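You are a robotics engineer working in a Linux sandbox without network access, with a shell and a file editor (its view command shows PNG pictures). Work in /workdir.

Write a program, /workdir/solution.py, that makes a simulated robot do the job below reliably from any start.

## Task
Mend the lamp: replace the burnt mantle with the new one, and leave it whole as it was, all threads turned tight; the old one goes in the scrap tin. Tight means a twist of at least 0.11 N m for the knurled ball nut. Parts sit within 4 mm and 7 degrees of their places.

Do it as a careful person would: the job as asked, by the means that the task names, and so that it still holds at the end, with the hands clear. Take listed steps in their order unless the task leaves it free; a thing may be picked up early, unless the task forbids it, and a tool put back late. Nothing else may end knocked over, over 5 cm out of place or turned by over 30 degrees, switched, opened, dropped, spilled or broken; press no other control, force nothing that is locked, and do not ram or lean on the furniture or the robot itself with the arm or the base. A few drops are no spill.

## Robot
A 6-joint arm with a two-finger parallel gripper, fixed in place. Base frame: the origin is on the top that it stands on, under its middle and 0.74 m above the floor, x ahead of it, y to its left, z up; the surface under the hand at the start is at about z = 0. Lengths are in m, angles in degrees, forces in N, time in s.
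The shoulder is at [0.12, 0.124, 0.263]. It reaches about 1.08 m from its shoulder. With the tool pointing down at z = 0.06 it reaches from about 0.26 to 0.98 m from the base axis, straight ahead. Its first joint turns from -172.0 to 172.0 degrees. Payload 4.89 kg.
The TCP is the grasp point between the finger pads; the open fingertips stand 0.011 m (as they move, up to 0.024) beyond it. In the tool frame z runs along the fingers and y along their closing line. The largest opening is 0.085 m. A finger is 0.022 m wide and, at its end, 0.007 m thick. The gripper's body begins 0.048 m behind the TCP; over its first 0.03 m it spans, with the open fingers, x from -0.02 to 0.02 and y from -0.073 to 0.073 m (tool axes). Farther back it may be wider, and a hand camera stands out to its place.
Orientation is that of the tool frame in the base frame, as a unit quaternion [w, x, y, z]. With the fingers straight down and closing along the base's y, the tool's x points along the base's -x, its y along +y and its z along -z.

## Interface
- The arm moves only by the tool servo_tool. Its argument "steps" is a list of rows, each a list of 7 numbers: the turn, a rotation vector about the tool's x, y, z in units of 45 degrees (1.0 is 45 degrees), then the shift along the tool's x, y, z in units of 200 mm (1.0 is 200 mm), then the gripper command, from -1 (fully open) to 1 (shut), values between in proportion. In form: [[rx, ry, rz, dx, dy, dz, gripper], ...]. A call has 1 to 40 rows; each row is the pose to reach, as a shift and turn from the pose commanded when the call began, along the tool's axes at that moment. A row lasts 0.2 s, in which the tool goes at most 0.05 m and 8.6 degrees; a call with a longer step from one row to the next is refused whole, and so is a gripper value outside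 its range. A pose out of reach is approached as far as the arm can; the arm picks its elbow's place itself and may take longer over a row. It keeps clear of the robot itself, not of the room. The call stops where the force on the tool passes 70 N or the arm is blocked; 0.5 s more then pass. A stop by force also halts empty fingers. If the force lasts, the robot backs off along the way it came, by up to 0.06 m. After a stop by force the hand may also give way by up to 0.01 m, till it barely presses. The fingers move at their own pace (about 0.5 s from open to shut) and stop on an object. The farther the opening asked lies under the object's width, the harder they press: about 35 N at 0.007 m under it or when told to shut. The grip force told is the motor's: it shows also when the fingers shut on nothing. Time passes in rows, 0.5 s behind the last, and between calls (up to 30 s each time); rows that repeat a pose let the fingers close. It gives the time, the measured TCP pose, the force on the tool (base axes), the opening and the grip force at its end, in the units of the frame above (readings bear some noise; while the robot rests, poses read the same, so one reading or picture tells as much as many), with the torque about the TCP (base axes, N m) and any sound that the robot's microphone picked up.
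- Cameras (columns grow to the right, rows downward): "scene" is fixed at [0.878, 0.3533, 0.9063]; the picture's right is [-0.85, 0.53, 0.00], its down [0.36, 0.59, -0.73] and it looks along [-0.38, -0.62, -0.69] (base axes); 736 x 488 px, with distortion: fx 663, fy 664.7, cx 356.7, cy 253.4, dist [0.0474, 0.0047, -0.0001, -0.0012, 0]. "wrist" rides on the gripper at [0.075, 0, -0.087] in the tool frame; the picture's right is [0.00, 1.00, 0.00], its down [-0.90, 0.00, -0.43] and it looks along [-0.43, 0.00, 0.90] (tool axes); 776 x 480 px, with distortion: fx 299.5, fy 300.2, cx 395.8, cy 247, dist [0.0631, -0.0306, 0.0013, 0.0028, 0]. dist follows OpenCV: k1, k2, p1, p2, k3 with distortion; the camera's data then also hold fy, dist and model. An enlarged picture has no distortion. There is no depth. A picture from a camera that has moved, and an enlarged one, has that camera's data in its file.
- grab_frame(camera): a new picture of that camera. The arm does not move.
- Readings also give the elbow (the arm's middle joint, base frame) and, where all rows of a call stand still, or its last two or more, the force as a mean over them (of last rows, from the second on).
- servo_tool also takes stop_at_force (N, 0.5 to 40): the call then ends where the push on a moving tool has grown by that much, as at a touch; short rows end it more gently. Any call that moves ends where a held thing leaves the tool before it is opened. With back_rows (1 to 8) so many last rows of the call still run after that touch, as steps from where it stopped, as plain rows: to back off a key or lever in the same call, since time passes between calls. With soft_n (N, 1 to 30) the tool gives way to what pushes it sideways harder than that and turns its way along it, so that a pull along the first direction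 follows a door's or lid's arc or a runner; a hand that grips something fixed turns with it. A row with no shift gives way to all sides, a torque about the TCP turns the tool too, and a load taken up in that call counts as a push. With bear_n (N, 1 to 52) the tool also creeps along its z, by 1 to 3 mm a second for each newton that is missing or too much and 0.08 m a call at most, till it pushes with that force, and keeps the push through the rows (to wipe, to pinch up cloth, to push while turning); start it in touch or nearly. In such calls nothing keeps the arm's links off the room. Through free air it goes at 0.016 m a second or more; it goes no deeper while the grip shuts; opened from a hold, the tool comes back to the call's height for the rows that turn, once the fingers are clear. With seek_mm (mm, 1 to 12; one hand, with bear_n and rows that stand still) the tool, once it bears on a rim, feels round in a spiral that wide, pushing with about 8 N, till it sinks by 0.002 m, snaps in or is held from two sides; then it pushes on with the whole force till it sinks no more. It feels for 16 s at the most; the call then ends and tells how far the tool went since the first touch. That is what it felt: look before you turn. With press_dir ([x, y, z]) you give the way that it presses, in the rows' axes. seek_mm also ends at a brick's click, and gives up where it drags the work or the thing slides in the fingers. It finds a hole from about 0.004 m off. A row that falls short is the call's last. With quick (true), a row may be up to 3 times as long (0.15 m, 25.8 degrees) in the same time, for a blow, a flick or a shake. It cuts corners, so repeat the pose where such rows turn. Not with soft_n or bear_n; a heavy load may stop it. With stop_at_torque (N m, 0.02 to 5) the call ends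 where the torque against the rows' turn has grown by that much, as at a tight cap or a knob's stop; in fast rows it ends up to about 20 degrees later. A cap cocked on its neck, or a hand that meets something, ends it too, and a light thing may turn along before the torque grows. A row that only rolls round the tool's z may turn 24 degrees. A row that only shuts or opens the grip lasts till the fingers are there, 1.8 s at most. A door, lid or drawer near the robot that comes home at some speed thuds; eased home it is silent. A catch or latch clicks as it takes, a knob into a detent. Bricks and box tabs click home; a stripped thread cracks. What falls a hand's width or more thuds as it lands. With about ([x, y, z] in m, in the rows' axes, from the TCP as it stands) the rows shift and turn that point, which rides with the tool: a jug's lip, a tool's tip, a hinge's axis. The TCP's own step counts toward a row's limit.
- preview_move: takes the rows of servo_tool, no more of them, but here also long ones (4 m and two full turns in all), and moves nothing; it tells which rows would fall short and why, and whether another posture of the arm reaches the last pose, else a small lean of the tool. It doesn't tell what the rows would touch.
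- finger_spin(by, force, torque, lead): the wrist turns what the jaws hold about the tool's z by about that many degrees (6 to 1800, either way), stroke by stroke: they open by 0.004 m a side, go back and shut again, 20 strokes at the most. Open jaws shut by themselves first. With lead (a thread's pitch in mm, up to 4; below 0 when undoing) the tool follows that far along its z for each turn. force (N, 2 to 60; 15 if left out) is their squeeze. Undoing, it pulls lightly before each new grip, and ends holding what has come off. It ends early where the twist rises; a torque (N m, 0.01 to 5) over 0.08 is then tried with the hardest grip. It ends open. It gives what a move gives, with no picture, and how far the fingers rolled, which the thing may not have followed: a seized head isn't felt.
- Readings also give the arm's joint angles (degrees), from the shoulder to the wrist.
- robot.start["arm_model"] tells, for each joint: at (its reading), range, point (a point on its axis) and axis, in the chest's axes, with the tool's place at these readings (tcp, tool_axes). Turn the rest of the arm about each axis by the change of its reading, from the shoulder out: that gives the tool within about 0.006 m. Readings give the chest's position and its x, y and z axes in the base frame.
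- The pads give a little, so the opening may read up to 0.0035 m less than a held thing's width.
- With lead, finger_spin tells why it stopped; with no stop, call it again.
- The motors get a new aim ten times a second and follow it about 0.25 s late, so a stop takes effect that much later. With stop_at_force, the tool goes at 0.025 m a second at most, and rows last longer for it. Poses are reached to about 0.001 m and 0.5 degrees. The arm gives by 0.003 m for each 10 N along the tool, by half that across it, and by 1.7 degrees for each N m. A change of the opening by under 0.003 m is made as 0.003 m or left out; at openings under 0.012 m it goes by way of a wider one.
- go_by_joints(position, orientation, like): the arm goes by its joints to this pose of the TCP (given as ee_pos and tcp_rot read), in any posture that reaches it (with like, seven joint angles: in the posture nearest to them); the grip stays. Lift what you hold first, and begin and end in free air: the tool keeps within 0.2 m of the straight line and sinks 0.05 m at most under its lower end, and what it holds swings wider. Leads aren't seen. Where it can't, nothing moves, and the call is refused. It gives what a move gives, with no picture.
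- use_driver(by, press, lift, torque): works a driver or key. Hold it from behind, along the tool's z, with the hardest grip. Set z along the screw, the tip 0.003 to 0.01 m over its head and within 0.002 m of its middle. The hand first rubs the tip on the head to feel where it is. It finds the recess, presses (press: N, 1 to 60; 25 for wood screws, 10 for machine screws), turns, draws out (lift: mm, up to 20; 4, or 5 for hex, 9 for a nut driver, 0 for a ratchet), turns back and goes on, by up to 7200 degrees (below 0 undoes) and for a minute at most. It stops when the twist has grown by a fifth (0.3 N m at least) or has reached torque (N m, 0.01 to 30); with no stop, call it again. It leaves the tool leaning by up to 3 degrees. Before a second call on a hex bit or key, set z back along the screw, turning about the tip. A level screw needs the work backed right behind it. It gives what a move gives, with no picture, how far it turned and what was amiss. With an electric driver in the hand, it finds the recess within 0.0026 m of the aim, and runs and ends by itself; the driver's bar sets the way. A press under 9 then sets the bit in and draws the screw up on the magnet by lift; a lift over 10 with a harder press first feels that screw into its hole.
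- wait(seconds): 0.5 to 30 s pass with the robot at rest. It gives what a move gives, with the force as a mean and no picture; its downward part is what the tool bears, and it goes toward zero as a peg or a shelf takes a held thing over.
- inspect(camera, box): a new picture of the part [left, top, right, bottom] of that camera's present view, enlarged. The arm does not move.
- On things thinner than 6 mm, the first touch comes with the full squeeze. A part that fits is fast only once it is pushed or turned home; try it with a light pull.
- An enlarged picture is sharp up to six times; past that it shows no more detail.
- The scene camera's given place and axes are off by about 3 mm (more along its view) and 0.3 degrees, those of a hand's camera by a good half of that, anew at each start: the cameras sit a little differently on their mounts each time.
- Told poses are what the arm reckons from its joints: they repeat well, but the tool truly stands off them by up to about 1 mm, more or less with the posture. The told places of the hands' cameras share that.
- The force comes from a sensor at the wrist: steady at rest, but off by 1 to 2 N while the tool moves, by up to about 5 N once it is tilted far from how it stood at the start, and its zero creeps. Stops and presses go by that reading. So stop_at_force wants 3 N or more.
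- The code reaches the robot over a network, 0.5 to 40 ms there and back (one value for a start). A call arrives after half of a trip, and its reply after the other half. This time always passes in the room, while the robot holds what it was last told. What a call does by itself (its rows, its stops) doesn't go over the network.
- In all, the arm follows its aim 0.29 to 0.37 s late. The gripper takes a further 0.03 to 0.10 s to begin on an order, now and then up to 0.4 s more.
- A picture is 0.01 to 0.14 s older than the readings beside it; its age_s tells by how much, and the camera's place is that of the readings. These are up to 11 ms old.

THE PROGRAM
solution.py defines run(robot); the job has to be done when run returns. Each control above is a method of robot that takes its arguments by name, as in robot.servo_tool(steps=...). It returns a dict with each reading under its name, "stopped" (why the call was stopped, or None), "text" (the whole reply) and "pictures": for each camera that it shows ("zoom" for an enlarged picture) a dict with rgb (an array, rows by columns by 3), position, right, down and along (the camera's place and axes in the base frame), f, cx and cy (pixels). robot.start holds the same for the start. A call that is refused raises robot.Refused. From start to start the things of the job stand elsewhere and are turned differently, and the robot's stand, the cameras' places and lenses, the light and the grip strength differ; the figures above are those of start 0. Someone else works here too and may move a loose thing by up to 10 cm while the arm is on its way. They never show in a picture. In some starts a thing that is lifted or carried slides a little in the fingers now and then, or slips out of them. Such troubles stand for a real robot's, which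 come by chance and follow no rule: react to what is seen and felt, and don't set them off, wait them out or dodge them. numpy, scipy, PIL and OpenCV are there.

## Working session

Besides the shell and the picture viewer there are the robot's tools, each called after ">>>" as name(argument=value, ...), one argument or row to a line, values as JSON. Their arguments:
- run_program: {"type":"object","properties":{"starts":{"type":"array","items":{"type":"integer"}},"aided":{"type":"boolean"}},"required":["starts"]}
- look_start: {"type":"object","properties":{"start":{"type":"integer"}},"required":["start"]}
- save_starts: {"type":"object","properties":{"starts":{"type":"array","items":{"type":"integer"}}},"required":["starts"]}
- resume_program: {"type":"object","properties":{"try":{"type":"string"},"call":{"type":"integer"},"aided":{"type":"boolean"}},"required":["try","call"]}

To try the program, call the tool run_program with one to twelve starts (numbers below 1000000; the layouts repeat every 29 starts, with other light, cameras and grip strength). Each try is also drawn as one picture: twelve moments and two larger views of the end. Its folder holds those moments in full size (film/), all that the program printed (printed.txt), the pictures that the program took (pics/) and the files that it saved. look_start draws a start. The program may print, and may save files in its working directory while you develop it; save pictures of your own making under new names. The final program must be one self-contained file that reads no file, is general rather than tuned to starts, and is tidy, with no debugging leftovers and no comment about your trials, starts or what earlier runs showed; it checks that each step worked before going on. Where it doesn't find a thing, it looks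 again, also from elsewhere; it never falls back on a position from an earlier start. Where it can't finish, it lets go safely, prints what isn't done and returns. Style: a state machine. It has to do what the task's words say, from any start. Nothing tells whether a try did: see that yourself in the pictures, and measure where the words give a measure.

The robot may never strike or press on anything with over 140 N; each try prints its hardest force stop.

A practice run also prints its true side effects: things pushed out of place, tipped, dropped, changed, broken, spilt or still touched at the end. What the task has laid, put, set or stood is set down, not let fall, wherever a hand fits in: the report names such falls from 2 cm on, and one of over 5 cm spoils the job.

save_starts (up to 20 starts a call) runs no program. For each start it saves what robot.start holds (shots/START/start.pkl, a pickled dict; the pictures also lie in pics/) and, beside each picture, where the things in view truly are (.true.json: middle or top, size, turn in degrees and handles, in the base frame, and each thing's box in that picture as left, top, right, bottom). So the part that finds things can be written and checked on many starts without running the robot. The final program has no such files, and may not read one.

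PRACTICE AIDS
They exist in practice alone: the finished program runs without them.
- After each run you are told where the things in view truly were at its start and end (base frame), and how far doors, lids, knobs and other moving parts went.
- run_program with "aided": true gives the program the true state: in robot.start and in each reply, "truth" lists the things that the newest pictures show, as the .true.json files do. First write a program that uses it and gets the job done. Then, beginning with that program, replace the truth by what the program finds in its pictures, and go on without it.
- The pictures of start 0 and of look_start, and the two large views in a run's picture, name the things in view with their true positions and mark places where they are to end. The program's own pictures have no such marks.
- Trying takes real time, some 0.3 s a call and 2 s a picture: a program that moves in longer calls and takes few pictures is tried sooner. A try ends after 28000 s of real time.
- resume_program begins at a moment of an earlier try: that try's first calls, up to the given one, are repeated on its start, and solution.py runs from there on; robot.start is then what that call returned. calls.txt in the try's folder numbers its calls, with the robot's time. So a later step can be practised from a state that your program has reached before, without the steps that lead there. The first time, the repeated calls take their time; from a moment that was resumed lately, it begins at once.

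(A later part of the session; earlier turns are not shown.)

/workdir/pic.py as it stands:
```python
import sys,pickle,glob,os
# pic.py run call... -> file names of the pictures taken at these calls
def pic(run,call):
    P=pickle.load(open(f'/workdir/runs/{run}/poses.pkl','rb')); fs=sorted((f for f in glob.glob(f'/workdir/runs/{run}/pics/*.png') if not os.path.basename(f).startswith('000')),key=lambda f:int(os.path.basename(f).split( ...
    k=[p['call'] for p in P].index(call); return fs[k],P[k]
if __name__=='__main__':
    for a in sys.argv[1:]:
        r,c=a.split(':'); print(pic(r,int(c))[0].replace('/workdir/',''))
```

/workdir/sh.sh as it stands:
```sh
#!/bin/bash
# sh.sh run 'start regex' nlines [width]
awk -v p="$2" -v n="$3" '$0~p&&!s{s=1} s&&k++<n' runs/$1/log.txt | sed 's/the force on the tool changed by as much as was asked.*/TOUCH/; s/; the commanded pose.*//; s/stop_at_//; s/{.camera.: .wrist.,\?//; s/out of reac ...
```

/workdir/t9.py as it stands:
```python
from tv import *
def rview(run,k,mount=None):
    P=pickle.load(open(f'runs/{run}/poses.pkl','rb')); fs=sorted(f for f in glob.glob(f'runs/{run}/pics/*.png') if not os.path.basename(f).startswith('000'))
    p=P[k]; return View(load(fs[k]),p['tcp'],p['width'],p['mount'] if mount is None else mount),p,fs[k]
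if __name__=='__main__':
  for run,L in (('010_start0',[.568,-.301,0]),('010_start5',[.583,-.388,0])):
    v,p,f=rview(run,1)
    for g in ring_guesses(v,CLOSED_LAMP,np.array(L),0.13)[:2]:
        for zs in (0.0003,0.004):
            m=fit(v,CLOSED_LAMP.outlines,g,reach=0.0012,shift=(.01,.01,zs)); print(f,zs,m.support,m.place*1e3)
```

```bash
cd /workdir && grep -n '^==\|^!!' runs/013_start10/log.txt | head -40; ./sh.sh 013_start10 '== locate rain cover' 70 230
```

```text
1:== find_lamp ball nut call 0 t 0.0 wall 0
2:== survey ball nut call 0 t 0.0 wall 2
23:== locate ball nut call 13 t 18.9 wall 37
34:== unscrew ball nut call 16 t 30.6 wall 44
70:== park ball nut call 51 t 104.6 wall 125
83:== next_order ball nut call 61 t 131.3 wall 149
84:== locate rain cover call 61 t 131.3 wall 149
95:== pick rain cover call 64 t 134.9 wall 153
104:== park rain cover call 72 t 148.1 wall 163
107:!!  Setback('it left the fingers')
108:== recover rain cover call 73 t 150.0 wall 165
110:== locate rain cover call 74 t 151.5 wall 166
136:== next_order rain cover call 89 t 177.0 wall 187
137:== locate hood call 89 t 177.0 wall 187
148:== pick hood call 92 t 181.0 wall 192
157:== park hood call 100 t 196.6 wall 205
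169:== next_order hood call 109 t 222.1 wall 229
170:== locate globe call 109 t 222.1 wall 229
181:== pick globe call 112 t 225.8 wall 235
190:== park globe call 120 t 242.1 wall 246
203:== next_order globe call 130 t 268.4 wall 269
204:== locate burnt mantle call 130 t 268.4 wall 269
216:== pick burnt mantle call 133 t 271.8 wall 275
225:== discard burnt mantle call 141 t 291.3 wall 290
244:== next_order burnt mantle call 157 t 320.8 wall 324
245:== locate new mantle call 157 t 320.8 wall 324
255:== pick new mantle call 164 t 340.3 wall 336
263:== seat new mantle call 171 t 352.8 wall 344
286:== locate new mantle call 185 t 377.6 wall 365
297:== next_order new mantle call 188 t 379.9 wall 368
298:== locate globe call 188 t 379.9 wall 368
305:== pick globe call 192 t 384.8 wall 372
314:== seat globe call 200 t 404.8 wall 383
335:== locate globe call 214 t 428.5 wall 402
346:== next_order globe call 217 t 431.5 wall 406
347:== locate hood call 217 t 431.5 wall 406
355:== pick hood call 222 t 444.4 wall 413
364:== seat hood call 230 t 458.6 wall 421
385:== locate hood call 244 t 481.4 wall 441
396:== next_order hood call 247 t 483.6 wall 444
== locate rain cover call 61 t 131.3 wall 149
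   #62 t 133.8 n 8  [609.9, -228.9, 310.1] j6 -127.2 F [0.2, -0.3, 0.0] Tz 0.02 w 0.0359 0.1
   #63 t 134.9 n 2  [609.9, -229.0, 310.2] j6 -127.2 F [0.6, -0.8, 0.3] Tz 0.0 w 0.0359 0.1
  #64 inspect  'box': [186, 17, 610, 279]} wall 153
  match lamp [(1.0, 1.0)]
  match lamp [(1.0, 1.0), (0.23, 1.0), (0.24, 1.0), (0.19, 1.0), (0.19, 1.0), (0.18, 1.0), (0.21, 0.25), (0.22, 0.88)]
  match lamp [(0.24, 0.62)]
  match lamp [(0.24, 1.0), (0.22, 1.0), (0.25, 1.0), (0.25, 1.0), (0.24, 1.0), (0.28, 1.0), (0.25, 1.0), (0.24, 1.0)]
 lamp True [610.4, -265.3, 0.0] ('T', [0.611, -0.265, 0.118], 163.0, 0, [0.0, 0.236])
  match rain cover [(0.9, 1.0), (0.9, 1.0), (0.38, 1.0), (0.35, 1.0), (0.37, 1.0), (0.33, 0.75), (0.33, 0.62)]
 on lamp rain cover [610.6, -265.4, 214.3] ('T', [0.611, -0.265, 0.222], 163.0, 0, [0.214, 0.231])
== pick rain cover call 64 t 134.9 wall 153
 stance rain cover 91 turned 0.0 room 0.070
   #66 t 136.7 n 2  [609.8, -228.9, 310.2] j6 -127.2 F [-0.1, -0.7, 0.1] Tz 0.01 w 0.0402 0.1
   #67 t 137.8 n 2  [609.9, -265.6, 310.4] j6 -129.9 F [-0.3, 0.6, 0.4] Tz 0.0 w 0.0402 0.1
   #68 t 141.3 n 6 {'force': 6} [611.1, -265.4, 246.9] j6 -129.8 F [-0.1, -0.1, 0.5] Tz 0.01 w 0.0402 0.0
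   #69 t 142.4 n 2  [611.0, -265.5, 246.9] j6 -130.0 F [-0.6, -0.1, 0.9] Tz 0.02 w 0.0402 0.0
   #70 t 143.7 n 2  [610.7, -265.3, 246.9] j6 -129.9 F [0.0, -0.7, 0.8] Tz 0.02 w 0.0226 32.9
   #71 t 146.8 n 12 {'force': 8} [610.9, -265.4, 278.5] j6 -130.0 F [-0.1, 0.1, -0.8] Tz -0.01 w 0.0226 32.7
   #72 t 148.1 n 3  [610.9, -265.2, 328.0] j6 -129.8 F [-0.1, -0.1, -0.7] Tz 0.0 w 0.0226 33.1
== park rain cover call 72 t 148.1 wall 163
 parking rain cover [470.3, -105.4, 0.0] 91 room 0.069
   #73 t 150.0 n 7  [470.7, -105.6, 326.8] j6 -124.5 F [0.6, 0.0, -0.2] Tz 0.0 w 0.0 26.8 heard: thud stopped in row 7: the held thing left the tool
!!  Setback('it left the fingers')
== recover rain cover call 73 t 150.0 wall 165
   #74 t 151.5 n 2  [470.6, -105.5, 326.9] j6 -124.5 F [0.7, -0.5, 0.2] Tz 0.0 w 0.0402 0.1
== locate rain cover call 74 t 151.5 wall 166
   #75 t 153.4 n 6  [610.2, -228.9, 309.6] j6 -127.1 F [-0.9, 0.7, 0.5] Tz 0.0 w 0.0402 0.1
   #76 t 154.5 n 2  [608.5, -228.2, 310.3] j6 -127.1 F [0.7, 0.8, -0.3] Tz 0.0 w 0.0402 0.0
  #77 inspect  'box': [179, 14, 606, 278]} wall 169
  match lamp [(1.0, 1.0)]
  match lamp [(1.0, 1.0), (0.24, 1.0), (0.19, 1.0), (0.24, 1.0), (0.15, 1.0), (0.12, 1.0), (0.22, 1.0), (0.22, 1.0)]
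  match lamp [(0.17, 0.0)]
  match lamp [(0.33, 0.0), (0.3, 0.0), (0.28, 0.0), (0.3, 0.0), (0.25, 0.12), (0.25, 0.0), (0.35, 0.0), (0.27, 0.0)]
 lamp True [610.5, -265.1, 0.0] ('T', [0.611, -0.265, 0.118], 163.0, 0, [0.0, 0.236])
 stance rain cover 91 turned -0.001139879752258821 room 0.068
   #79 t 157.1 n 7  [470.2, -61.8, 309.6] j6 -119.1 F [0.1, -0.4, 0.1] Tz 0.0 w 0.0402 0.1
   #80 t 166.7 n 16 {'force': 6} [469.5, -62.2, 91.5] j6 -118.9 F [0.1, 0.1, 1.0] Tz 0.0 w 0.0402 0.0
   #81 t 167.8 n 2  [469.9, -60.9, 91.8] j6 -118.7 F [-0.5, 0.0, 0.7] Tz 0.0 w 0.0402 0.1
  #82 inspect  'box': [142, 0, 647, 312]} wall 176
  match rain cover [(0.18, 0.0), (0.14, 0.0), (0.12, 0.0), (0.15, 0.0)]
   #83 t 170.4 n 9  [468.4, -61.6, 310.4] j6 -119.1 F [0.6, 0.8, 0.0] Tz -0.01 w 0.0402 0.0
   #84 t 172.3 n 6  [464.8, -130.9, 460.1] j6 -113.6 F [0.3, -0.3, 0.5] Tz -0.01 w 0.0402 0.1
   #85 t 173.4 n 2  [465.3, -131.7, 460.0] j6 -113.7 F [0.5, -0.8, 0.0] Tz 0.0 w 0.0402 0.0
  #86 grab_frame } wall 182
  match rain cover [(0.5, 1.0), (0.6, 0.0), (0.53, 0.25), (0.62, 0.0)]
 stance rain cover None turned -0.001139879752258821 room -1.000
   #87 t 175.9 n 7  [294.8, -168.0, 309.7] j6 -140.2 F [0.8, -0.4, 0.5] Tz -0.01 w 0.0402 0.2
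   #88 t 177.0 n 2  [294.3, -170.6, 309.9] j6 -141.0 F [0.2, -0.9, 0.6] Tz 0.0 w 0.0402 0.0
  #89 inspect  'box': [312, 127, 529, 261]} wall 187
  match rain cover [(1.0, 1.0), (0.42, 1.0), (0.27, 1.0), (0.23, 1.0)]
 on table rain cover [265.6, -120.4, 0.0] ('T', [0.267, -0.121, 0.008], 175.0, 0, [0.0, 0.017])
== next_order rain cover call 89 t 177.0 wall 187
== locate hood call 89 t 177.0 wall 187
   #90 t 179.9 n 10  [619.2, -228.2, 311.2] j6 -112.6 F [0.2, 0.2, -0.2] Tz 0.01 w 0.0402 0.1
   #91 t 181.0 n 2  [618.2, -229.3, 310.3] j6 -112.6 F [0.8, 0.0, 0.6] Tz 0.0 w 0.0402 0.0
  #92 inspect  'box': [181, 14, 607, 278]} wall 192
  match lamp [(1.0, 1.0)]
  match lamp [(1.0, 1.0), (0.23, 1.0), (0.23, 1.0), (0.14, 1.0), (0.17, 1.0), (0.15, 1.0), (0.16, 1.0), (0.22, 1.0)]
  match lamp [(0.22, 0.0)]
  match lamp [(0.27, 0.0), (0.3, 0.0), (0.35, 0.0), (0.29, 0.0), (0.25, 0.0), (0.27, 0.0), (0.21, 0.0), (0.28, 0.0)]
 lamp True [610.6, -265.3, 0.0] ('T', [0.611, -0.265, 0.118], 163.0, 0, [0.0, 0.236])
  match hood [(1.0, 1.0), (1.0, 1.0), (0.34, 1.0), (0.37, 1.0), (0.35, 1.0), (0.22, 1.0), (0.23, 1.0), (0.23, 0.75), (0.21, 0.62), (0.22, 0.62), (0.27, 0.5)]
 on lamp hood [610.6, -265.4, 180.8] ('T', [0.611, -0.265, 0.198], 163.0, 0, [0.181, 0.214])
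== pick hood call 92 t 181.0 wall 192
 stance hood 77 turned 0.0 room 0.070
   #94 t 182.7 n 2  [618.2, -229.3, 310.3] j6 -112.6 F [0.6, -0.5, 0.7] Tz 0.01 w 0.0698 0.0
   #95 t 183.8 n 2  [610.7, -265.3, 310.2] j6 -115.9 F [0.2, -0.2, 0.2] Tz 0.01 w 0.0698 0.0
   #96 t 188.2 n 7 {'force': 6} [610.9, -265.4, 221.3] j6 -115.9 F [0.2, 0.2, 0.5] Tz 0.02 w 0.0698 0.1
   #97 t 189.3 n 2  [609.7, -265.9, 221.1] j6 -115.9 F [0.5, 0.1, 0.0] Tz 0.01 w 0.0698 0.0
```

View /workdir/runs/013_start10/film.png

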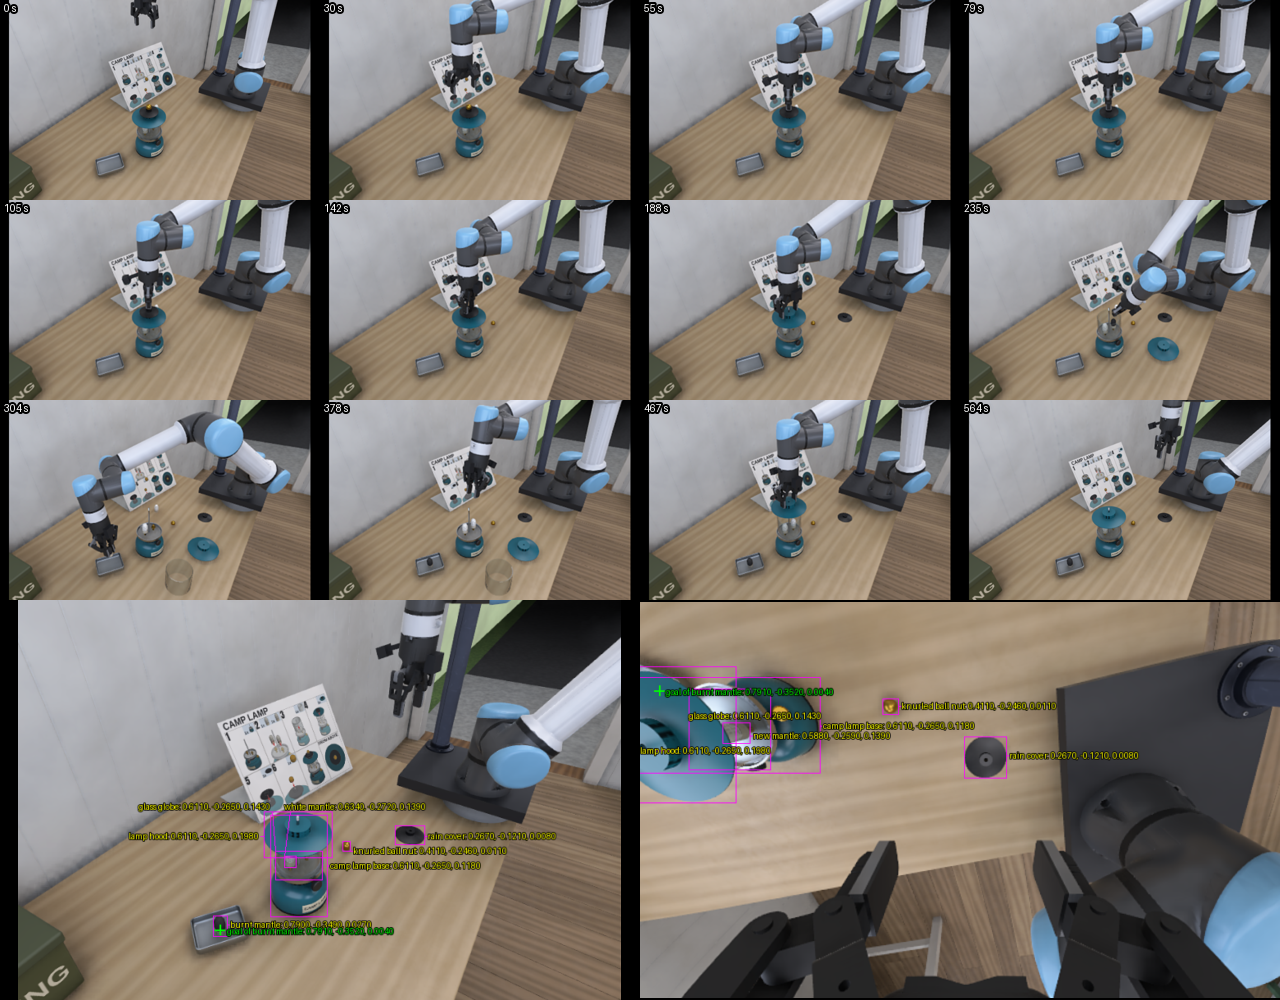

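```bash
cd /workdir && ./sh.sh 013_start5 '== pick globe' 60 230; echo; grep -n '^!!' runs/013_*/log.txt | grep -v start10; grep -c leant runs/013_*/log.txt; grep -n 'heard' runs/013_*/log.txt | cut -c1-200
```

```text
== pick globe call 105 t 221.8 wall 241
 stance globe 51 turned 0.0 room 0.070
   #107 t 223.6 n 2  [601.2, -366.0, 309.5] j6 -97.5 F [-1.3, 0.2, 0.0] Tz 0.01 w 0.0196 0.0
   #108 t 225.5 n 6  [547.9, -353.1, 309.9] j6 -86.1 F [-1.6, -0.3, -2.4] Tz 0.06 w 0.0199 0.1
   #109 t 231.2 n 9 {'force': 6} [547.8, -353.0, 190.0] j6 -86.1 F [-1.1, -0.5, -1.6] Tz 0.03 w 0.0196 0.1
   #110 t 232.3 n 2  [548.9, -353.3, 190.0] j6 -86.1 F [-0.9, -0.6, -2.2] Tz 0.0 w 0.0199 0.2
   #111 t 233.6 n 2  [548.9, -353.3, 190.0] j6 -86.1 F [-1.2, -0.5, -1.8] Tz -0.01 w 0.0059 21.8
   #112 t 235.8 n 8 {'force': 8} [548.2, -353.7, 208.0] j6 -86.2 F [-1.4, -0.2, -4.5] Tz 0.03 w 0.0059 22.7
   #113 t 237.2 n 7  [548.5, -353.7, 317.5] j6 -86.3 F [-1.5, 0.0, -2.3] Tz 0.03 w 0.0 18.2 stopped in row 4: the held thing left the tool
!!  Setback('it left the fingers')
== recover globe call 113 t 237.2 wall 252
   #114 t 238.4 n 2  [548.5, -353.7, 317.6] j6 -86.2 F [-1.5, 0.0, -2.3] Tz 0.05 w 0.0199 0.0
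== locate globe call 114 t 238.4 wall 252
   #115 t 240.3 n 6  [601.0, -366.1, 310.6] j6 -97.3 F [-1.8, -0.1, 0.6] Tz 0.0 w 0.0199 0.1
   #116 t 241.4 n 2  [601.1, -366.0, 309.3] j6 -97.3 F [-1.3, -0.3, 0.6] Tz 0.0 w 0.0199 0.1
  #117 inspect  'box': [221, 45, 570, 261]} wall 256
  match lamp [(0.09, 0.0)]
  match lamp [(0.2, 0.0), (0.18, 0.0), (0.23, 0.0), (0.23, 0.0), (0.18, 0.0), (0.18, 0.0), (0.19, 0.0), (0.18, 0.0)]
  match lamp [(0.96, 1.0)]
  match lamp [(0.96, 1.0), (0.34, 1.0), (0.35, 1.0), (0.35, 1.0), (0.3, 1.0), (0.33, 1.0), (0.3, 0.88), (0.3, 1.0)]
 lamp True [583.9, -387.4, 0.0] ('T', [0.583, -0.388, 0.118], 145.0, 0, [0.0, 0.236])
   #118 t 242.9 n 2  [600.3, -365.8, 310.3] j6 -97.3 F [-1.4, -0.2, 1.1] Tz 0.0 w 0.0199 0.1
   #119 t 243.9 n 2  [601.5, -366.1, 310.1] j6 -97.3 F [-1.1, -0.4, 1.5] Tz 0.0 w 0.0199 0.1
  #120 inspect  'box': [222, 46, 570, 261]} wall 262
  match lamp [(0.06, 0.0)]
  match lamp [(0.18, 0.0), (0.21, 0.0), (0.15, 0.12), (0.22, 0.0), (0.2, 0.0), (0.22, 0.0), (0.17, 0.0), (0.21, 0.0)]
  match lamp [(0.96, 1.0)]
  match lamp [(0.96, 1.0), (0.44, 1.0), (0.35, 1.0), (0.38, 1.0), (0.39, 1.0), (0.45, 1.0), (0.3, 1.0), (0.29, 1.0)]
 lamp True [583.9, -387.4, 0.0] ('T', [0.583, -0.388, 0.118], 145.0, 0, [0.0, 0.236])
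  match globe [(0.95, 1.0), (0.38, 1.0), (0.46, 1.0)]
 on lamp globe [584.1, -389.0, 98.3] ('T', [0.584, -0.389, 0.143], 146.0, 0, [0.098, 0.188])
== pick globe call 120 t 243.9 wall 262
 stance globe 52 turned 0.06838369796750499 room 0.070
   #122 t 246.3 n 6  [548.4, -354.8, 309.5] j6 -86.4 F [-1.7, -0.3, -2.9] Tz 0.06 w 0.0199 0.1
   #123 t 252.0 n 9 {'force': 6} [548.9, -354.3, 190.8] j6 -86.3 F [-1.1, -0.3, -2.6] Tz 0.03 w 0.0199 0.0
   #124 t 253.0 n 2  [548.8, -354.3, 189.6] j6 -86.3 F [-1.5, -0.2, -2.3] Tz 0.05 w 0.0199 0.1
   #125 t 254.3 n 2  [548.7, -354.2, 189.7] j6 -86.3 F [-1.7, 0.0, -2.1] Tz 0.04 w 0.0059 21.7
   #126 t 256.6 n 8 {'force': 8} [548.8, -354.6, 207.7] j6 -86.3 F [-0.9, -0.7, -4.4] Tz -0.03 w 0.0059 21.7
   #127 t 258.7 n 7  [548.6, -354.7, 386.5] j6 -86.3 F [-1.1, -1.2, -4.4] Tz -0.04 w 0.0059 22.1
== park globe call 127 t 258.7 wall 273
 parking globe [423.5, -567.9, 0.0] -39 room 0.070
   #128 t 262.2 n 13  [458.1, -532.4, 385.9] j6 -18.6 F [-1.1, -0.9, -2.3] Tz -0.11 w 0.0059 21.6
   #129 t 273.9 n 19 {'force': 6} [457.8, -532.5, 116.5] j6 -18.1 F [-1.2, -0.2, -2.8] Tz -0.07 w 0.0059 22.2
   #130 t 274.9 n 2  [457.6, -533.3, 116.1] j6 -18.4 F [-1.2, -0.3, -2.9] Tz -0.1 w 0.0059 21.8
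   #131 t 278.4 n 17 {'force': 3} [458.4, -532.5, 91.7] j6 -18.3 F [-1.4, -0.6, -1.0] Tz -0.12 w 0.0059 22.2 stopped in row 15: TOUCH
   #132 t 279.7 n 2  [458.4, -532.5, 91.7] j6 -18.3 F [-1.0, -0.6, -1.1] Tz -0.11 w 0.0199 0.1
   #133 t 281.1 n 4  [458.7, -532.6, 162.1] j6 -18.3 F [-1.2, -1.1, -1.6] Tz -0.13 w 0.0199 0.0
   #134 t 283.0 n 6  [459.0, -532.7, 309.8] j6 -18.3 F [-1.1, -0.1, -1.6] Tz -0.07 w 0.0199 0.0
   #135 t 284.9 n 6  [402.8, -551.2, 459.9] j6 -31.5 F [-0.7, 0.0, 0.7] Tz 0.0 w 0.0199 0.1
   #136 t 286.0 n 2  [402.7, -552.2, 459.8] j6 -31.4 F [-1.1, 0.1, 0.7] Tz -0.01 w 0.0199 0.0
  #137 grab_frame } wall 298
  match globe [(0.62, 1.0), (0.64, 1.0), (0.49, 1.0), (0.62, 1.0)]
== next_order globe call 137 t 286.0 wall 298
== locate burnt mantle call 137 t 286.0 wall 298
   #138 t 288.7 n 9  [605.6, -403.5, 310.4] j6 -9.3 F [-1.3, -0.6, 0.4] Tz 0.01 w 0.0199 0.0
   #139 t 289.8 n 2  [605.4, -404.5, 310.6] j6 -9.3 F [-1.7, -0.1, 0.6] Tz 0.01 w 0.0199 0.1
  #140 inspect  'box': [222, 45, 570, 260]} wall 303
  match lamp [(0.1, 0.0)]
  match lamp [(0.19, 0.0), (0.28, 0.0), (0.2, 0.0), (0.23, 0.0), (0.2, 0.0), (0.18, 0.0), (0.17, 0.12), (0.19, 0.0)]
  match lamp [(0.98, 1.0)]

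runs/013_start5/log.txt:171:!!  Setback('it left the fingers')
runs/013_start6/log.txt:220:!!  Setback('it is nowhere to be seen')
runs/013_start1/log.txt:0
runs/013_start10/log.txt:0
runs/013_start14/log.txt:0
runs/013_start2/log.txt:0
runs/013_start22/log.txt:0
runs/013_start3/log.txt:0
runs/013_start4/log.txt:0
runs/013_start5/log.txt:0
runs/013_start6/log.txt:0
runs/013_start7/log.txt:0
runs/013_start8/log.txt:0
runs/013_start9/log.txt:0
runs/013_start10/log.txt:106:   #73 t 150.0 n 7  [470.7, -105.6, 326.8] j6 -124.5 F [0.6, 0.0, -0.2] Tz 0.0 w 0.0 26.8 heard: thud stopped in row 7: the held thing left the tool; the commanded pose is
```

```bash
cd /workdir && ./sh.sh 013_start6 '== locate burnt' 70 200; cat runs/013_start6/printed.txt
```

```text
== locate burnt mantle call 127 t 293.2 wall 280
   #128 t 296.2 n 10  [648.4, -446.7, 310.1] j6 128.4 F [-0.6, 0.6, 0.4] Tz 0.0 w 0.0199 0.1
   #129 t 297.3 n 2  [647.3, -447.1, 310.1] j6 128.3 F [-0.2, 0.6, 0.0] Tz 0.01 w 0.0199 0.0
  #130 inspect  'box': [220, 45, 569, 260]} wall 286
  match lamp [(0.15, 0.12)]
  match lamp [(0.14, 0.0), (0.19, 0.0), (0.21, 0.0), (0.2, 0.0), (0.26, 0.0), (0.18, 0.0), (0.15, 0.0), (0.19, 0.0)]
  match lamp [(0.98, 1.0)]
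  match lamp [(0.98, 1.0), (0.34, 1.0), (0.4, 1.0), (0.49, 1.0), (0.38, 1.0), (0.42, 1.0), (0.49, 1.0), (0.44, 1.0)]
 lamp True [675.1, -445.1, 0.0] ('T', [0.675, -0.444, 0.118], 163.0, 0, [0.0, 0.236])
  match burnt mantle [(0.4, 0.23), (0.52, 0.28), (0.48, 0.33), (0.76, 0.38), (0.76, 0.38), (0.33, 0.38), (0.32, 0.23)]
 peg False None None
 on lamp burnt mantle None ('T', [0.653, -0.437, 0.139], 163.0, 0, [0.116, 0.161])
   #131 t 301.6 n 16  [639.5, -459.2, 388.1] j6 7.2 F [-0.9, 0.7, -0.5] Tz 0.0 w 0.0199 0.1
   #132 t 305.3 n 15  [632.2, -468.2, 460.0] j6 -105.0 F [-0.5, 0.5, -0.2] Tz -0.01 w 0.0199 0.0
   #133 t 306.4 n 2  [632.2, -468.3, 459.9] j6 -105.1 F [-0.4, 0.3, 0.1] Tz 0.0 w 0.0199 0.1
  #134 grab_frame } wall 293
  match burnt mantle [(0.3, 0.9)]
   #135 t 311.5 n 13  [648.1, -447.1, 460.4] j6 -9.3 F [-0.3, 0.3, -0.3] Tz 0.01 w 0.0199 0.1
   #136 t 314.6 n 12  [662.8, -424.7, 459.4] j6 78.9 F [-0.8, 0.7, 0.2] Tz 0.0 w 0.0199 0.1
   #137 t 315.7 n 2  [661.8, -425.7, 460.1] j6 79.3 F [-0.3, 0.8, 0.4] Tz 0.0 w 0.0199 0.0
  #138 grab_frame } wall 303
  match burnt mantle [(0.77, 0.7)]
   #139 t 320.8 n 14  [623.5, -436.4, 460.0] j6 -24.3 F [-0.1, 1.2, -0.4] Tz 0.0 w 0.0199 0.0
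   #140 t 321.9 n 2  [623.6, -436.3, 459.9] j6 -23.6 F [-0.3, 0.8, 0.0] Tz 0.01 w 0.0199 0.1
  #141 grab_frame } wall 311
  match burnt mantle [(0.61, 1.0)]
   #142 t 327.9 n 19  [656.9, -471.1, 460.2] j6 -160.8 F [-0.3, 0.7, -0.4] Tz 0.0 w 0.0199 0.0
   #143 t 328.9 n 2  [657.9, -471.1, 460.2] j6 -160.8 F [-0.4, 0.8, 0.0] Tz 0.01 w 0.0199 0.1
  #144 grab_frame } wall 318
  match burnt mantle [(0.56, 0.85)]
 on table burnt mantle None ('T', [0.653, -0.437, 0.139], 163.0, 0, [0.116, 0.161])
!!  Setback('it is nowhere to be seen')
== recover burnt mantle call 144 t 328.9 wall 320
   #145 t 331.7 n 2  [657.9, -471.1, 460.2] j6 -160.8 F [-0.4, 0.6, -0.1] Tz 0.0 w 0.036 0.0
== locate burnt mantle call 145 t 331.7 wall 321
   #146 t 333.5 n 5  [664.6, -420.9, 309.5] j6 -157.6 F [-0.3, 0.3, 0.5] Tz 0.02 w 0.036 0.1
   #147 t 334.6 n 2  [664.5, -419.6, 309.4] j6 -157.6 F [-0.5, 0.4, 0.4] Tz 0.0 w 0.036 0.1
  #148 inspect  'box': [221, 46, 569, 261]} wall 326
  match lamp [(0.08, 0.0)]
  match lamp [(0.26, 0.0), (0.2, 0.0), (0.16, 0.0), (0.26, 0.0), (0.31, 0.0), (0.17, 0.0), (0.24, 0.0), (0.23, 0.0)]
  match lamp [(1.0, 1.0)]
  match lamp [(1.0, 1.0), (0.39, 1.0), (0.36, 1.0), (0.54, 1.0), (0.38, 1.0), (0.43, 1.0), (0.36, 1.0), (0.38, 1.0)]
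 lamp True [674.9, -444.8, 0.0] ('T', [0.675, -0.444, 0.118], 163.0, 0, [0.0, 0.236])
   #149 t 336.0 n 2  [664.7, -419.5, 310.4] j6 -157.6 F [-0.5, 0.4, 0.5] Tz 0.02 w 0.036 0.1
   #150 t 337.1 n 2  [663.7, -418.8, 310.5] j6 -157.6 F [-0.3, 0.6, 0.2] Tz 0.01 w 0.036 0.0
  #151 inspect  'box': [220, 45, 568, 260]} wall 331
  match lamp [(0.08, 0.0)]
  match lamp [(0.2, 0.0), (0.21, 0.0), (0.19, 0.0), (0.22, 0.0), (0.21, 0.0), (0.24, 0.0), (0.19, 0.0), (0.35, 0.0)]
  match lamp [(1.0, 1.0)]
  match lamp [(1.0, 1.0), (0.47, 1.0), (0.54, 1.0), (0.4, 1.0), (0.39, 1.0), (0.4, 1.0), (0.43, 1.0), (0.38, 1.0)]
 lamp True [674.9, -444.8, 0.0] ('T', [0.675, -0.444, 0.118], 163.0, 0, [0.0, 0.236])
  match burnt mantle [(0.96, 0.62), (0.96, 0.62), (0.34, 0.68), (0.33, 0.57), (0.3, 0.68), (0.22, 0.6), (0.28, 0.47)]
 peg True [-22.7, 6.9, 0.0] 163.2 deg
 on lamp burnt mantle [652.2, -437.9, 116.0] ('T', [0.653, -0.437, 0.139], 163.0, 0, [0.116, 0.161])
== pick burnt mantle call 151 t 337.1 wall 331
 stance burnt mantle -33 turned None room 0.057
   #153 t 342.4 n 20  [652.4, -437.8, 309.7] j6 -14.7 F [-0.5, 1.1, 0.1] Tz -0.04 w 0.036 0.0
   #154 t 349.6 n 12 {'force': 6} [651.8, -438.2, 149.9] j6 -14.7 F [-0.6, 0.7, 0.2] Tz -0.02 w 0.036 0.0
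   #155 t 350.7 n 2  [651.9, -438.2, 150.0] j6 -15.2 F [-0.4, 0.9, 0.1] Tz -0.04 w 0.036 0.0
   #156 t 352.2 n 2  [652.0, -438.2, 149.9] j6 -15.2 F [-0.3, 1.1, 0.2] Tz -0.04 w 0.0228 17.2
   #157 t 354.7 n 9 {'force': 8} [651.9, -438.1, 172.4] j6 -15.2 F [-0.3, 0.5, -0.5] Tz -0.04 w 0.0228 17.3
   #158 t 356.8 n 7  [651.1, -438.0, 328.7] j6 -15.3 F [-0.7, 1.5, 0.1] Tz -0.05 w 0.0228 17.5
== discard burnt mantle call 158 t 356.8 wall 343
 stance burnt mantle -47 turned None room 0.070
   #160 t 360.2 n 8  [862.1, -299.4, 328.3] j6 18.8 F [-0.5, 0.6, -0.1] Tz -0.02 w 0.0228 17.4
   #161 t 368.9 n 15 {'force': 6} [861.0, -298.4, 132.0] j6 18.9 F [-0.8, 0.4, 0.1] Tz 0.0 w 0.0228 17.3
   #162 t 370.0 n 2  [861.0, -298.5, 132.1] j6 18.9 F [-0.9, 0.3, 0.1] Tz -0.01 w 0.0228 17.6
  #163 inspect  'box': [47, 0, 746, 432]} wall 357
 hold burnt mantle True off nominal [-0.1, 0.0, 0.0] lean [-0.5, 0.0] centre [860.8, -298.3, 120.6] ('T', [0.861, -0.298, 0.121], 147.0, 1, [0.098, 0.144])
 on table scrap tin [844.8, -271.0, 0.0] ('T', [0.842, -0.271, 0.011], -172.0, 0, [0.0, 0.022])
The ball nut is set aside.
The rain cover is set aside.
The hood is set aside.
The globe is set aside.
LOCATE, burnt mantle: it is nowhere to be seen
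The burnt mantle is put in the scrap tin.
The new mantle is fitted to the lamp.
The globe is fitted to the lamp.
The hood is fitted to the lamp.
The rain cover is fitted to the lamp.
The ball nut is fitted to the lamp.
The lamp is mended and the burnt mantle is in the scrap tin.
```

```bash
cd /workdir && cat mont.py tv.py t10.py; python mont.py /tmp/m.png 2 640 $(python pic.py 013_start6:130 013_start6:151 013_start6:134 013_start6:138); grep -h 'match burnt' runs/013_*/log.txt | cut -c1-150
```

```text
import sys
from PIL import Image, ImageDraw
out=sys.argv[1]; cols=int(sys.argv[2]); w=int(sys.argv[3]); fs=sys.argv[4:]
ims=[Image.open(f).convert('RGB') for f in fs]
ims=[i.resize((w,int(i.size[1]*w/i.size[0])),Image.LANCZOS) for i in ims]
H=max(i.size[1] for i in ims)
o=Image.new('RGB',(w*cols,H*((len(ims)+cols-1)//cols)))
for k,i in enumerate(ims):
    ImageDraw.Draw(i).text((3,3),fs[k].replace('runs/','').replace('pics/',''),fill=(255,255,0))
    o.paste(i,((k%cols)*w,(k//cols)*H))
o.save(out)
import os,glob,re,json,pickle,time
exec(''.join(open(f).read() for f in sorted(glob.glob('/workdir/src/[1-4]_*.py'))))
from util import load
from PIL import Image
np.set_printoptions(precision=2,suppress=True,linewidth=160)
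def view_of(path,opening=0.085,mount=np.zeros(6)):
    c=load(path)
    if 'scene' in path: return View(c)
    A=np.stack([c['right'],c['down'],c['along']],1); R=A@CAMERA_AXES.T
    return View(c,c['position']-R@CAMERA_PLACE,opening,mount)
def truth(s):
    T={}
    for c in ['scene','wrist']:
        for t in json.load(open(f'/workdir/shots/{s%29}/pics/000_{c}.true.json'))['things']: T[t['name']]=np.array(t.get('centre',t.get('top')))*[1,1,0]
    return T
def draw(view,outs,m,im=None):
    im=np.clip(view.rgb,0,255).astype(np.uint8).copy() if im is None else im
    cs,_=cv2.findContours(view.hidden,cv2.RETR_LIST,cv2.CHAIN_APPROX_NONE); cv2.drawContours(im,cs,-1,(0,0,255),1)
    if m is not None:
        p,n=trace_all(view,outs,m.place,m.axes,120)
        for u in view.project(m.place+p@m.axes.T): cv2.circle(im,(int(round(u[0])),int(round(u[1]))),1,(255,0,0),-1)
        for u in m.edges: cv2.circle(im,(int(round(u[0])),int(round(u[1]))),1,(0,255,0),-1)
    return im
def sheet(ims,cols,w,path='/tmp/m.png'):
    ims=[cv2.resize(i,(w,int(i.shape[0]*w/i.shape[1])),interpolation=cv2.INTER_AREA) for i in ims]; H=max(i.shape[0] for i in ims)
    o=np.zeros((H*((len(ims)+cols-1)//cols),w*cols,3),np.uint8)
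    for k,i in enumerate(ims): o[k//cols*H:k//cols*H+i.shape[0],k%cols*w:k%cols*w+w]=i
    Image.fromarray(o).save(path)
def raised(part): return tuple(r+[0,part.seat] for r in part.outlines)
def poses(run,tag):
    return [np.array(eval(re.search(r' p (\[.*?\])',l).group(1))) for l in open(f'runs/{run}/printed.txt') if l.startswith(tag)]
def views9(s):
    run=f'009_start{s}'; z=sorted(glob.glob(f'runs/{run}/pics/*zoom.png'))[:2]; w=sorted(glob.glob(f'runs/{run}/pics/*wrist.png'))[1:3]
    return [View(load(f),p,0.085) for f,p in zip(w,poses(run,'survey'))],[View(load(f),p,0.085) for f,p in zip(z,poses(run,'calib'))]
def offset0():
    d=pickle.load(open('shots/0/start.pkl','rb')); c=d['pictures']['wrist']
    A=np.stack([c['right'],c['down'],c['along']],1); R=A@CAMERA_AXES.T
    return np.array(c['position'])-R@CAMERA_PLACE-d['ee_pos']
def view0(path,opening,mount=np.zeros(6)):
    c=load('runs/'+path+'.png'); A=np.stack([c['right'],c['down'],c['along']],1); R=A@CAMERA_AXES.T
    return View(c,c['position']-R@CAMERA_PLACE-offset0(),opening,mount)
def refine(name,rings,items,sig=0.6,zsig=0.0004,rounds=4,show=None):
    # items: (view, foot guess); returns refined rings (mm)
    r0=np.array(rings,float); rings=r0.copy(); feet=[np.array(f,float) for v,f in items]; z0=[f[2] for f in feet]
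    for it in range(rounds):
        obs=[]
        for k,(v,f) in enumerate(items):
            p,n=trace(v,rings/1e3,feet[k],np.eye(3),160); px=v.project(feet[k]+p)
            off,st=find_edges(v,px,n,max(2.5,v.pixels_per_m(feet[k]+UP*rings[-1,1]/1e3)*0.0012/(1+it)))
            ok=v.sees(px)&(st>1.5); obs.append((px[ok]+n[ok]*off[ok,None],n[ok]))
        th=np.radians(np.arange(0,360,2)); C=np.stack([np.cos(th),np.sin(th),0*th],1)
        def res(x):
            R=r0+x[:r0.size].reshape(-1,2); pts=np.concatenate([C*a+UP*b for a,b in R/1e3]); out=[x[:r0.size]/sig]
            for k,(v,f) in enumerate(items):
                d=x[r0.size+3*k:][:3]; px=v.project(np.array(f)+d/1e3+pts); e,n=obs[k]
                s=np.sign(((e-px.mean(0))*n).sum(1))[:,None]*n
                out+= [((px@s.T).max(0)-(e*s).sum(1))*0.5,d/[2,2,zsig*1e3]]
            return np.concatenate(out)
        r=least_squares(res,np.zeros(r0.size+3*len(items)),loss='soft_l1',f_scale=0.7,diff_step=None,x_scale=1.0)
        rings=r0+r.x[:r0.size].reshape(-1,2); D=r.x[r0.size:].reshape(-1,3); feet=[np.array(f)+d/1e3 for (v,f),d in zip(items,D)]
    print(name,np.round(rings,1).tolist(),'rms %.2f'%(2*np.median(np.abs(r.fun))),np.round(D,1).tolist())
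    if show is not None:
        for (v,f),q in zip(items,feet): show.append(draw(v,(rings/1e3,),fit(v,(rings/1e3,),q,reach=0.0005)))
    return rings
from t9 import *
exec(''.join(open(f).read() for f in sorted(glob.glob('/workdir/src/[5-9]_*.py'))))
def job_of(run,L,upto=4):
    s=int(run.split('start')[1]); d=pickle.load(open(f'shots/{s%29}/start.pkl','rb'))
    class R: start=d
    j=Job(R); P=pickle.load(open(f'runs/{run}/poses.pkl','rb'))
    j.views=[View(load(f'runs/{run}/pics/000_scene.png')),View(load(f'runs/{run}/pics/000_wrist.png'),d['ee_pos'],d['width'])]
    for k in range(len(P)):
        v,p,f=rview(run,k,P[-1]['mount'])
        if 'wrist' in f and (k<upto): j.views.append(v)
    j.lamp=np.array(L); j.table=Table(j.lamp)
    for v in j.views: j.table.add(v)
    return j
if __name__=='__main__':
  ims=[]
  for run,L,f in (('010_start1',[.504,-.370,0],[.2,-.254,0]),('010_start12',[.606,-.187,0],[.611,-.308,0])):
    j=job_of(run,L,100); f=np.array(f); j.places[NEW]=f; j.places[TIN]=j.search(TIN); ob=j.obstacles((NEW,))
    for h in range(-180,180,30):
        p=Posture(NEW.grip_place(f,h),h,12); dd,ii=ob.query(p.centres[0]); g=dd-p.radii; k=np.argmin(g)
        print(run,h,p.sound,'%.3f'%g[k],'ball',k,p.centres[0,k],'obst',ob.data[ii[k]])
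    tb=j.table; im=np.zeros(tb.top.shape+(3,),np.uint8); im[tb.seen]=60; im[tb.wood]=(120,70,30); im[tb.top]=(220,190,140)
    for q in ob.data[np.argsort(ob.data[:,2])]:
        u=np.rint((q-tb.cells[0,0])/0.01).astype(int)
        if 0<=u[0]<im.shape[0] and 0<=u[1]<im.shape[1]: im[u[0],u[1]]=(int(q[2]*850),0,255-int(q[2]*850))
    u=np.rint((f-tb.cells[0,0])/0.01).astype(int); im[u[0],u[1]]=(0,255,0)
    ims.append(cv2.resize(im,None,fx=5,fy=5,interpolation=cv2.INTER_NEAREST)[::-1,::-1].copy())
  ims+=[cv2.cvtColor(cv2.imread(f'runs/{r}/pics/000_scene.png'),cv2.COLOR_BGR2RGB) for r in ('010_start1','010_start12')]
  sheet(ims,2,600)
  match burnt mantle [(0.44, 0.6), (0.33, 0.7), (0.83, 0.8), (0.3, 0.85), (0.32, 0.7), (0.32, 0.6), (0.32, 0.53)]
  match burnt mantle [(0.52, 0.8), (0.97, 0.82), (0.97, 0.82), (0.47, 0.9), (0.3, 0.75), (0.38, 0.72), (0.3, 0.68)]
  match burnt mantle [(0.4, 0.4), (0.43, 0.53), (0.88, 0.65), (0.88, 0.65), (0.52, 0.4), (0.38, 0.47), (0.28, 0.45)]
  match burnt mantle [(0.22, 0.68), (0.44, 0.7), (0.57, 0.88), (0.97, 0.9), (0.97, 0.9), (0.51, 0.85), (0.26, 0.72)]
  match burnt mantle [(0.17, 0.65), (0.19, 0.62), (0.48, 0.82), (0.94, 0.93), (0.94, 0.93), (0.47, 0.9), (0.28, 0.9)]
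  match burnt mantle [(0.23, 0.55), (0.35, 0.75), (0.85, 0.78), (0.86, 0.78), (0.42, 0.68), (0.33, 0.68), (0.18, 0.65)]
  match burnt mantle [(0.48, 0.65), (0.94, 0.7), (0.94, 0.7), (0.43, 0.72), (0.4, 0.78), (0.31, 0.68), (0.23, 0.65)]
  match burnt mantle [(0.29, 0.4), (0.89, 0.62), (0.89, 0.62), (0.32, 0.5), (0.17, 0.47), (0.14, 0.53), (0.1, 0.42)]
  match burnt mantle [(0.9, 1.0), (0.9, 1.0), (0.85, 0.97), (0.88, 1.0), (0.67, 0.97), (0.81, 0.95), (0.73, 1.0), (0.36, 0.92), (0.43, 0.92)]
  match burnt mantle [(0.94, 1.0), (0.9, 1.0), (0.86, 0.95), (0.9, 1.0), (0.89, 1.0), (0.84, 0.95), (0.53, 0.97), (0.48, 0.95), (0.52, 1.0)]
  match burnt mantle [(0.4, 0.23), (0.52, 0.28), (0.48, 0.33), (0.76, 0.38), (0.76, 0.38), (0.33, 0.38), (0.32, 0.23)]
  match burnt mantle [(0.3, 0.9)]
  match burnt mantle [(0.77, 0.7)]
  match burnt mantle [(0.61, 1.0)]
  match burnt mantle [(0.56, 0.85)]
  match burnt mantle [(0.96, 0.62), (0.96, 0.62), (0.34, 0.68), (0.33, 0.57), (0.3, 0.68), (0.22, 0.6), (0.28, 0.47)]
  match burnt mantle [(0.43, 0.5), (0.38, 0.62), (0.83, 0.8), (0.83, 0.8), (0.47, 0.85), (0.3, 0.65), (0.37, 0.62)]
  match burnt mantle [(0.43, 0.57), (0.83, 0.85), (0.83, 0.85), (0.83, 0.85), (0.39, 0.75), (0.33, 0.72), (0.21, 0.62)]
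  match burnt mantle [(0.15, 0.62), (0.31, 0.72), (0.42, 0.72), (0.38, 0.9), (0.81, 0.9), (0.81, 0.9), (0.38, 0.78)]
```

View /tmp/m.png

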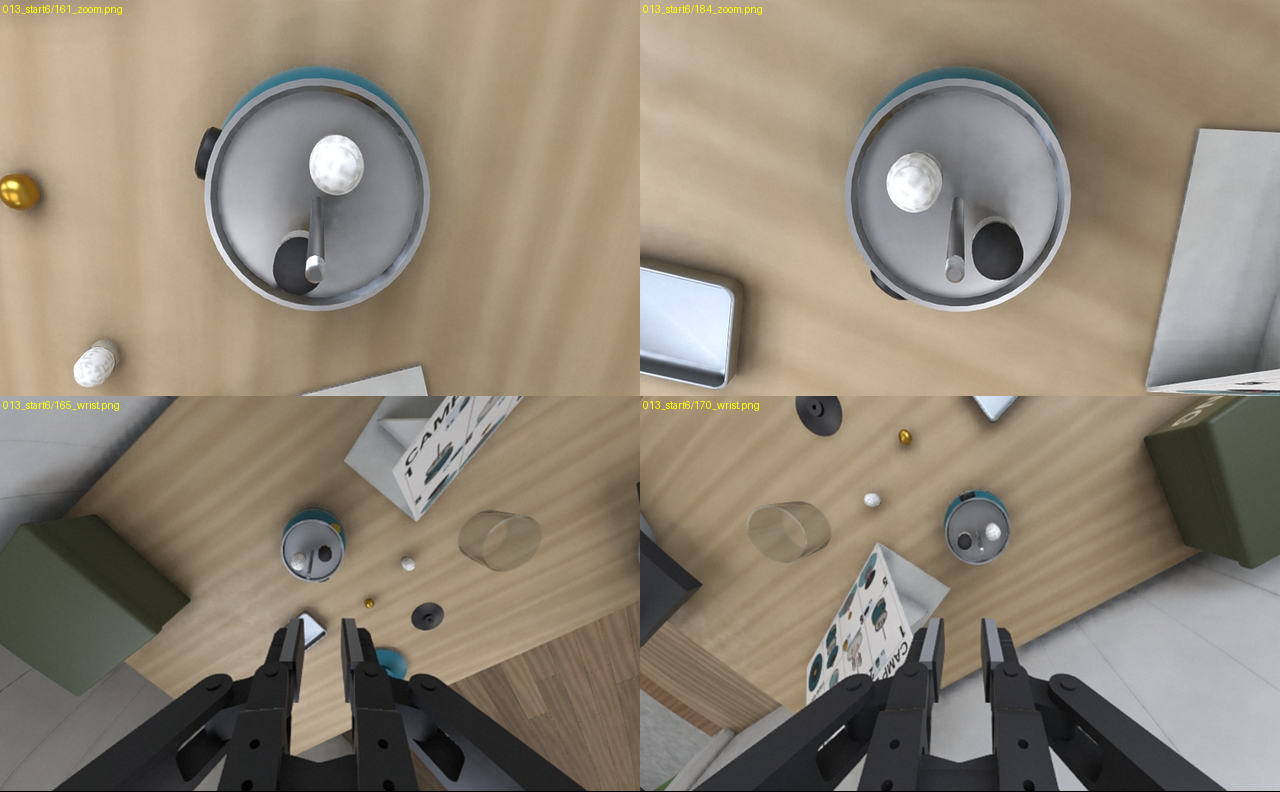

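```bash
cd /workdir && grep -l . runs/*/printed.txt | wc -l; grep -n 'left the tool\|thud' runs/*/log.txt runs/*/printed.txt 2>/dev/null | cut -c1-220; grep -h ' hold ' runs/01[23]*/log.txt | awk '{print}' | grep -v 'off nominal \[-\?[01]\.[0-9], -\?[01]\.[0-9], -\?[01]\.[0-9]\]' | cut -c1-170 | head -30
```

```text
38
runs/012_start4/log.txt:783:   #514 t 958.5 n 8  [569.8, -387.8, 326.1] j6 101.8 F [-2.0, -1.1, 0.2] Tz 0.01 w 0.0 13.2 heard: thud stopped in row 5: the held thing left the tool; the commanded pose is now the measured o
runs/012_start5/log.txt:482:   #313 t 597.9 n 12  [633.2, -354.9, 362.2] j6 -52.1 F [-1.6, -0.3, 0.2] Tz 0.0 w 0.0 13.5 heard: thud stopped in row 5: the held thing left the tool; the commanded pose is now the measured o
runs/013_start10/log.txt:106:   #73 t 150.0 n 7  [470.7, -105.6, 326.8] j6 -124.5 F [0.6, 0.0, -0.2] Tz 0.0 w 0.0 26.8 heard: thud stopped in row 7: the held thing left the tool; the commanded pose is now the measured on
runs/013_start5/log.txt:170:   #113 t 237.2 n 7  [548.5, -353.7, 317.5] j6 -86.3 F [-1.5, 0.0, -2.3] Tz 0.03 w 0.0 18.2 stopped in row 4: the held thing left the tool; the commanded pose is now the measured one
 hold new mantle True off nominal [-0.7, -0.0, -2.7] lean [-3.1, -0.1] centre [568.1, -301.1, 304.6] ('T', [0.57, -0.301, 0.304], 122.0, 0, [0.281, 0.327])
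 hold new mantle True off nominal [0.6, 0.0, -2.0] lean [-3.3, -0.0] centre [569.5, -300.4, 305.0] ('T', [0.571, -0.3, 0.305], 121.0, 1, [0.282, 0.327])
 hold new mantle True off nominal [-0.3, 0.0, -3.1] lean [-3.7, 0.1] centre [568.5, -300.6, 304.0] ('T', [0.571, -0.3, 0.303], 120.0, 0, [0.281, 0.326])
 hold globe True off nominal [-0.0, -0.3, 2.0] lean [-0.2, 0.8] centre [808.4, -9.0, 332.2] ('T', [0.809, -0.009, 0.332], -118.0, 2, [0.285, 0.378])
 hold new mantle True off nominal [-0.2, 0.2, -3.9] lean [-3.2, -0.1] centre [717.6, -410.1, 304.2] ('T', [0.717, -0.413, 0.304], 65.0, 1, [0.281, 0.327])
 hold globe True off nominal [-2.1, 0.1, 0.2] lean [0.4, 0.1] centre [501.5, -561.0, 329.6] ('T', [0.5, -0.562, 0.33], 81.0, 1, [0.284, 0.377])
 hold hood True off nominal [-0.2, 0.1, -2.0] lean [0.2, -0.4] centre [662.1, -306.2, 433.5] ('T', [0.661, -0.307, 0.434], 39.0, 1, [0.416, 0.451])
 hold hood True off nominal [-0.5, 0.1, -2.2] lean [0.7, -0.4] centre [627.9, -459.2, 301.4] ('T', [0.627, -0.46, 0.301], 133.0, 1, [0.283, 0.319])
 hold hood True off nominal [0.7, 0.4, -9.7] lean [0.3, -0.3] centre [627.5, -460.1, 292.8] ('T', [0.626, -0.461, 0.293], 137.0, 0, [0.276, 0.31])
 hold hood True off nominal [0.7, -0.1, -9.7] lean [0.1, 0.1] centre [777.7, -307.9, 426.5] ('T', [0.777, -0.309, 0.427], -12.0, 0, [0.41, 0.443])
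 hold hood True off nominal [1.2, 0.3, -9.7] lean [-0.3, -0.2] centre [625.4, -461.5, 301.2] ('T', [0.624, -0.462, 0.301], 136.0, 0, [0.285, 0.318])
 hold hood True off nominal [0.9, 0.1, -9.7] lean [-0.1, -0.2] centre [652.8, -505.8, 425.9] ('T', [0.652, -0.507, 0.426], 168.0, 0, [0.41, 0.443])
 hold hood True off nominal [1.2, 0.3, -9.7] lean [-0.3, -0.2] centre [623.6, -461.8, 301.4] ('T', [0.622, -0.463, 0.302], 137.0, 0, [0.285, 0.318])
 hold hood True off nominal [0.9, 0.2, -9.7] lean [-0.1, -0.2] centre [733.7, -394.4, 426.3] ('T', [0.733, -0.396, 0.427], -92.0, 0, [0.41, 0.443])
 hold hood True off nominal [0.7, 0.1, -9.7] lean [0.2, -0.1] centre [661.0, -306.1, 426.8] ('T', [0.66, -0.307, 0.427], 46.0, 0, [0.41, 0.444])
 hold hood True off nominal [1.0, -0.0, -9.7] lean [0.0, 0.1] centre [626.1, -461.3, 301.5] ('T', [0.625, -0.462, 0.302], 137.0, 0, [0.285, 0.319])
 hold hood True off nominal [-0.4, 0.3, -5.4] lean [-0.5, -0.2] centre [627.3, -459.6, 296.1] ('T', [0.626, -0.46, 0.296], 137.0, 0, [0.279, 0.313])
 hold hood True off nominal [-0.7, -0.1, -5.4] lean [-0.2, 0.1] centre [653.1, -504.7, 431.0] ('T', [0.652, -0.506, 0.431], 168.0, 0, [0.414, 0.448])
 hold hood True off nominal [-0.7, 0.0, -5.4] lean [-0.0, 0.1] centre [625.8, -460.4, 300.8] ('T', [0.625, -0.461, 0.301], 137.0, 0, [0.284, 0.318])
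 hold hood True off nominal [-0.4, -0.2, -5.4] lean [-0.5, 0.2] centre [731.8, -393.7, 430.8] ('T', [0.731, -0.395, 0.431], -91.0, 0, [0.414, 0.448])
 hold hood True off nominal [-0.3, 0.1, -5.4] lean [-0.5, -0.1] centre [661.9, -306.9, 430.5] ('T', [0.661, -0.308, 0.431], 46.0, 0, [0.413, 0.448])
 hold hood True off nominal [-0.6, 0.1, -9.3] lean [-0.1, -0.0] centre [628.2, -459.8, 297.7] ('T', [0.627, -0.461, 0.298], 137.0, 0, [0.281, 0.314])
 hold hood True off nominal [0.5, 0.1, -5.0] lean [-0.9, 0.2] centre [657.6, -314.1, 296.2] ('T', [0.658, -0.315, 0.296], 153.0, 1, [0.279, 0.314])
 hold hood True off nominal [0.6, 0.3, -5.1] lean [-1.0, -0.2] centre [649.7, -290.4, 430.5] ('T', [0.65, -0.29, 0.431], 165.0, 1, [0.413, 0.448])
 hold hood True off nominal [0.5, 0.3, -9.6] lean [-0.8, -0.0] centre [657.8, -313.9, 297.0] ('T', [0.658, -0.314, 0.297], 153.0, 1, [0.28, 0.315])
 hold hood True off nominal [-0.4, 0.1, -2.6] lean [0.1, 0.1] centre [659.4, -177.2, 307.7] ('T', [0.66, -0.177, 0.308], -120.0, 0, [0.291, 0.325])
 hold burnt mantle True off nominal [-2.8, -0.1, 0.4] lean [1.3, -0.1] centre [765.4, -360.6, 120.5] ('T', [0.763, -0.362, 0.12], 26.0, 4, [0.096, 0.143])
 hold burnt mantle True off nominal [-3.8, 0.0, 1.3] lean [2.0, -0.2] centre [745.5, -347.1, 121.0] ('T', [0.743, -0.347, 0.12], -15.0, 7, [0.096, 0.144])
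```

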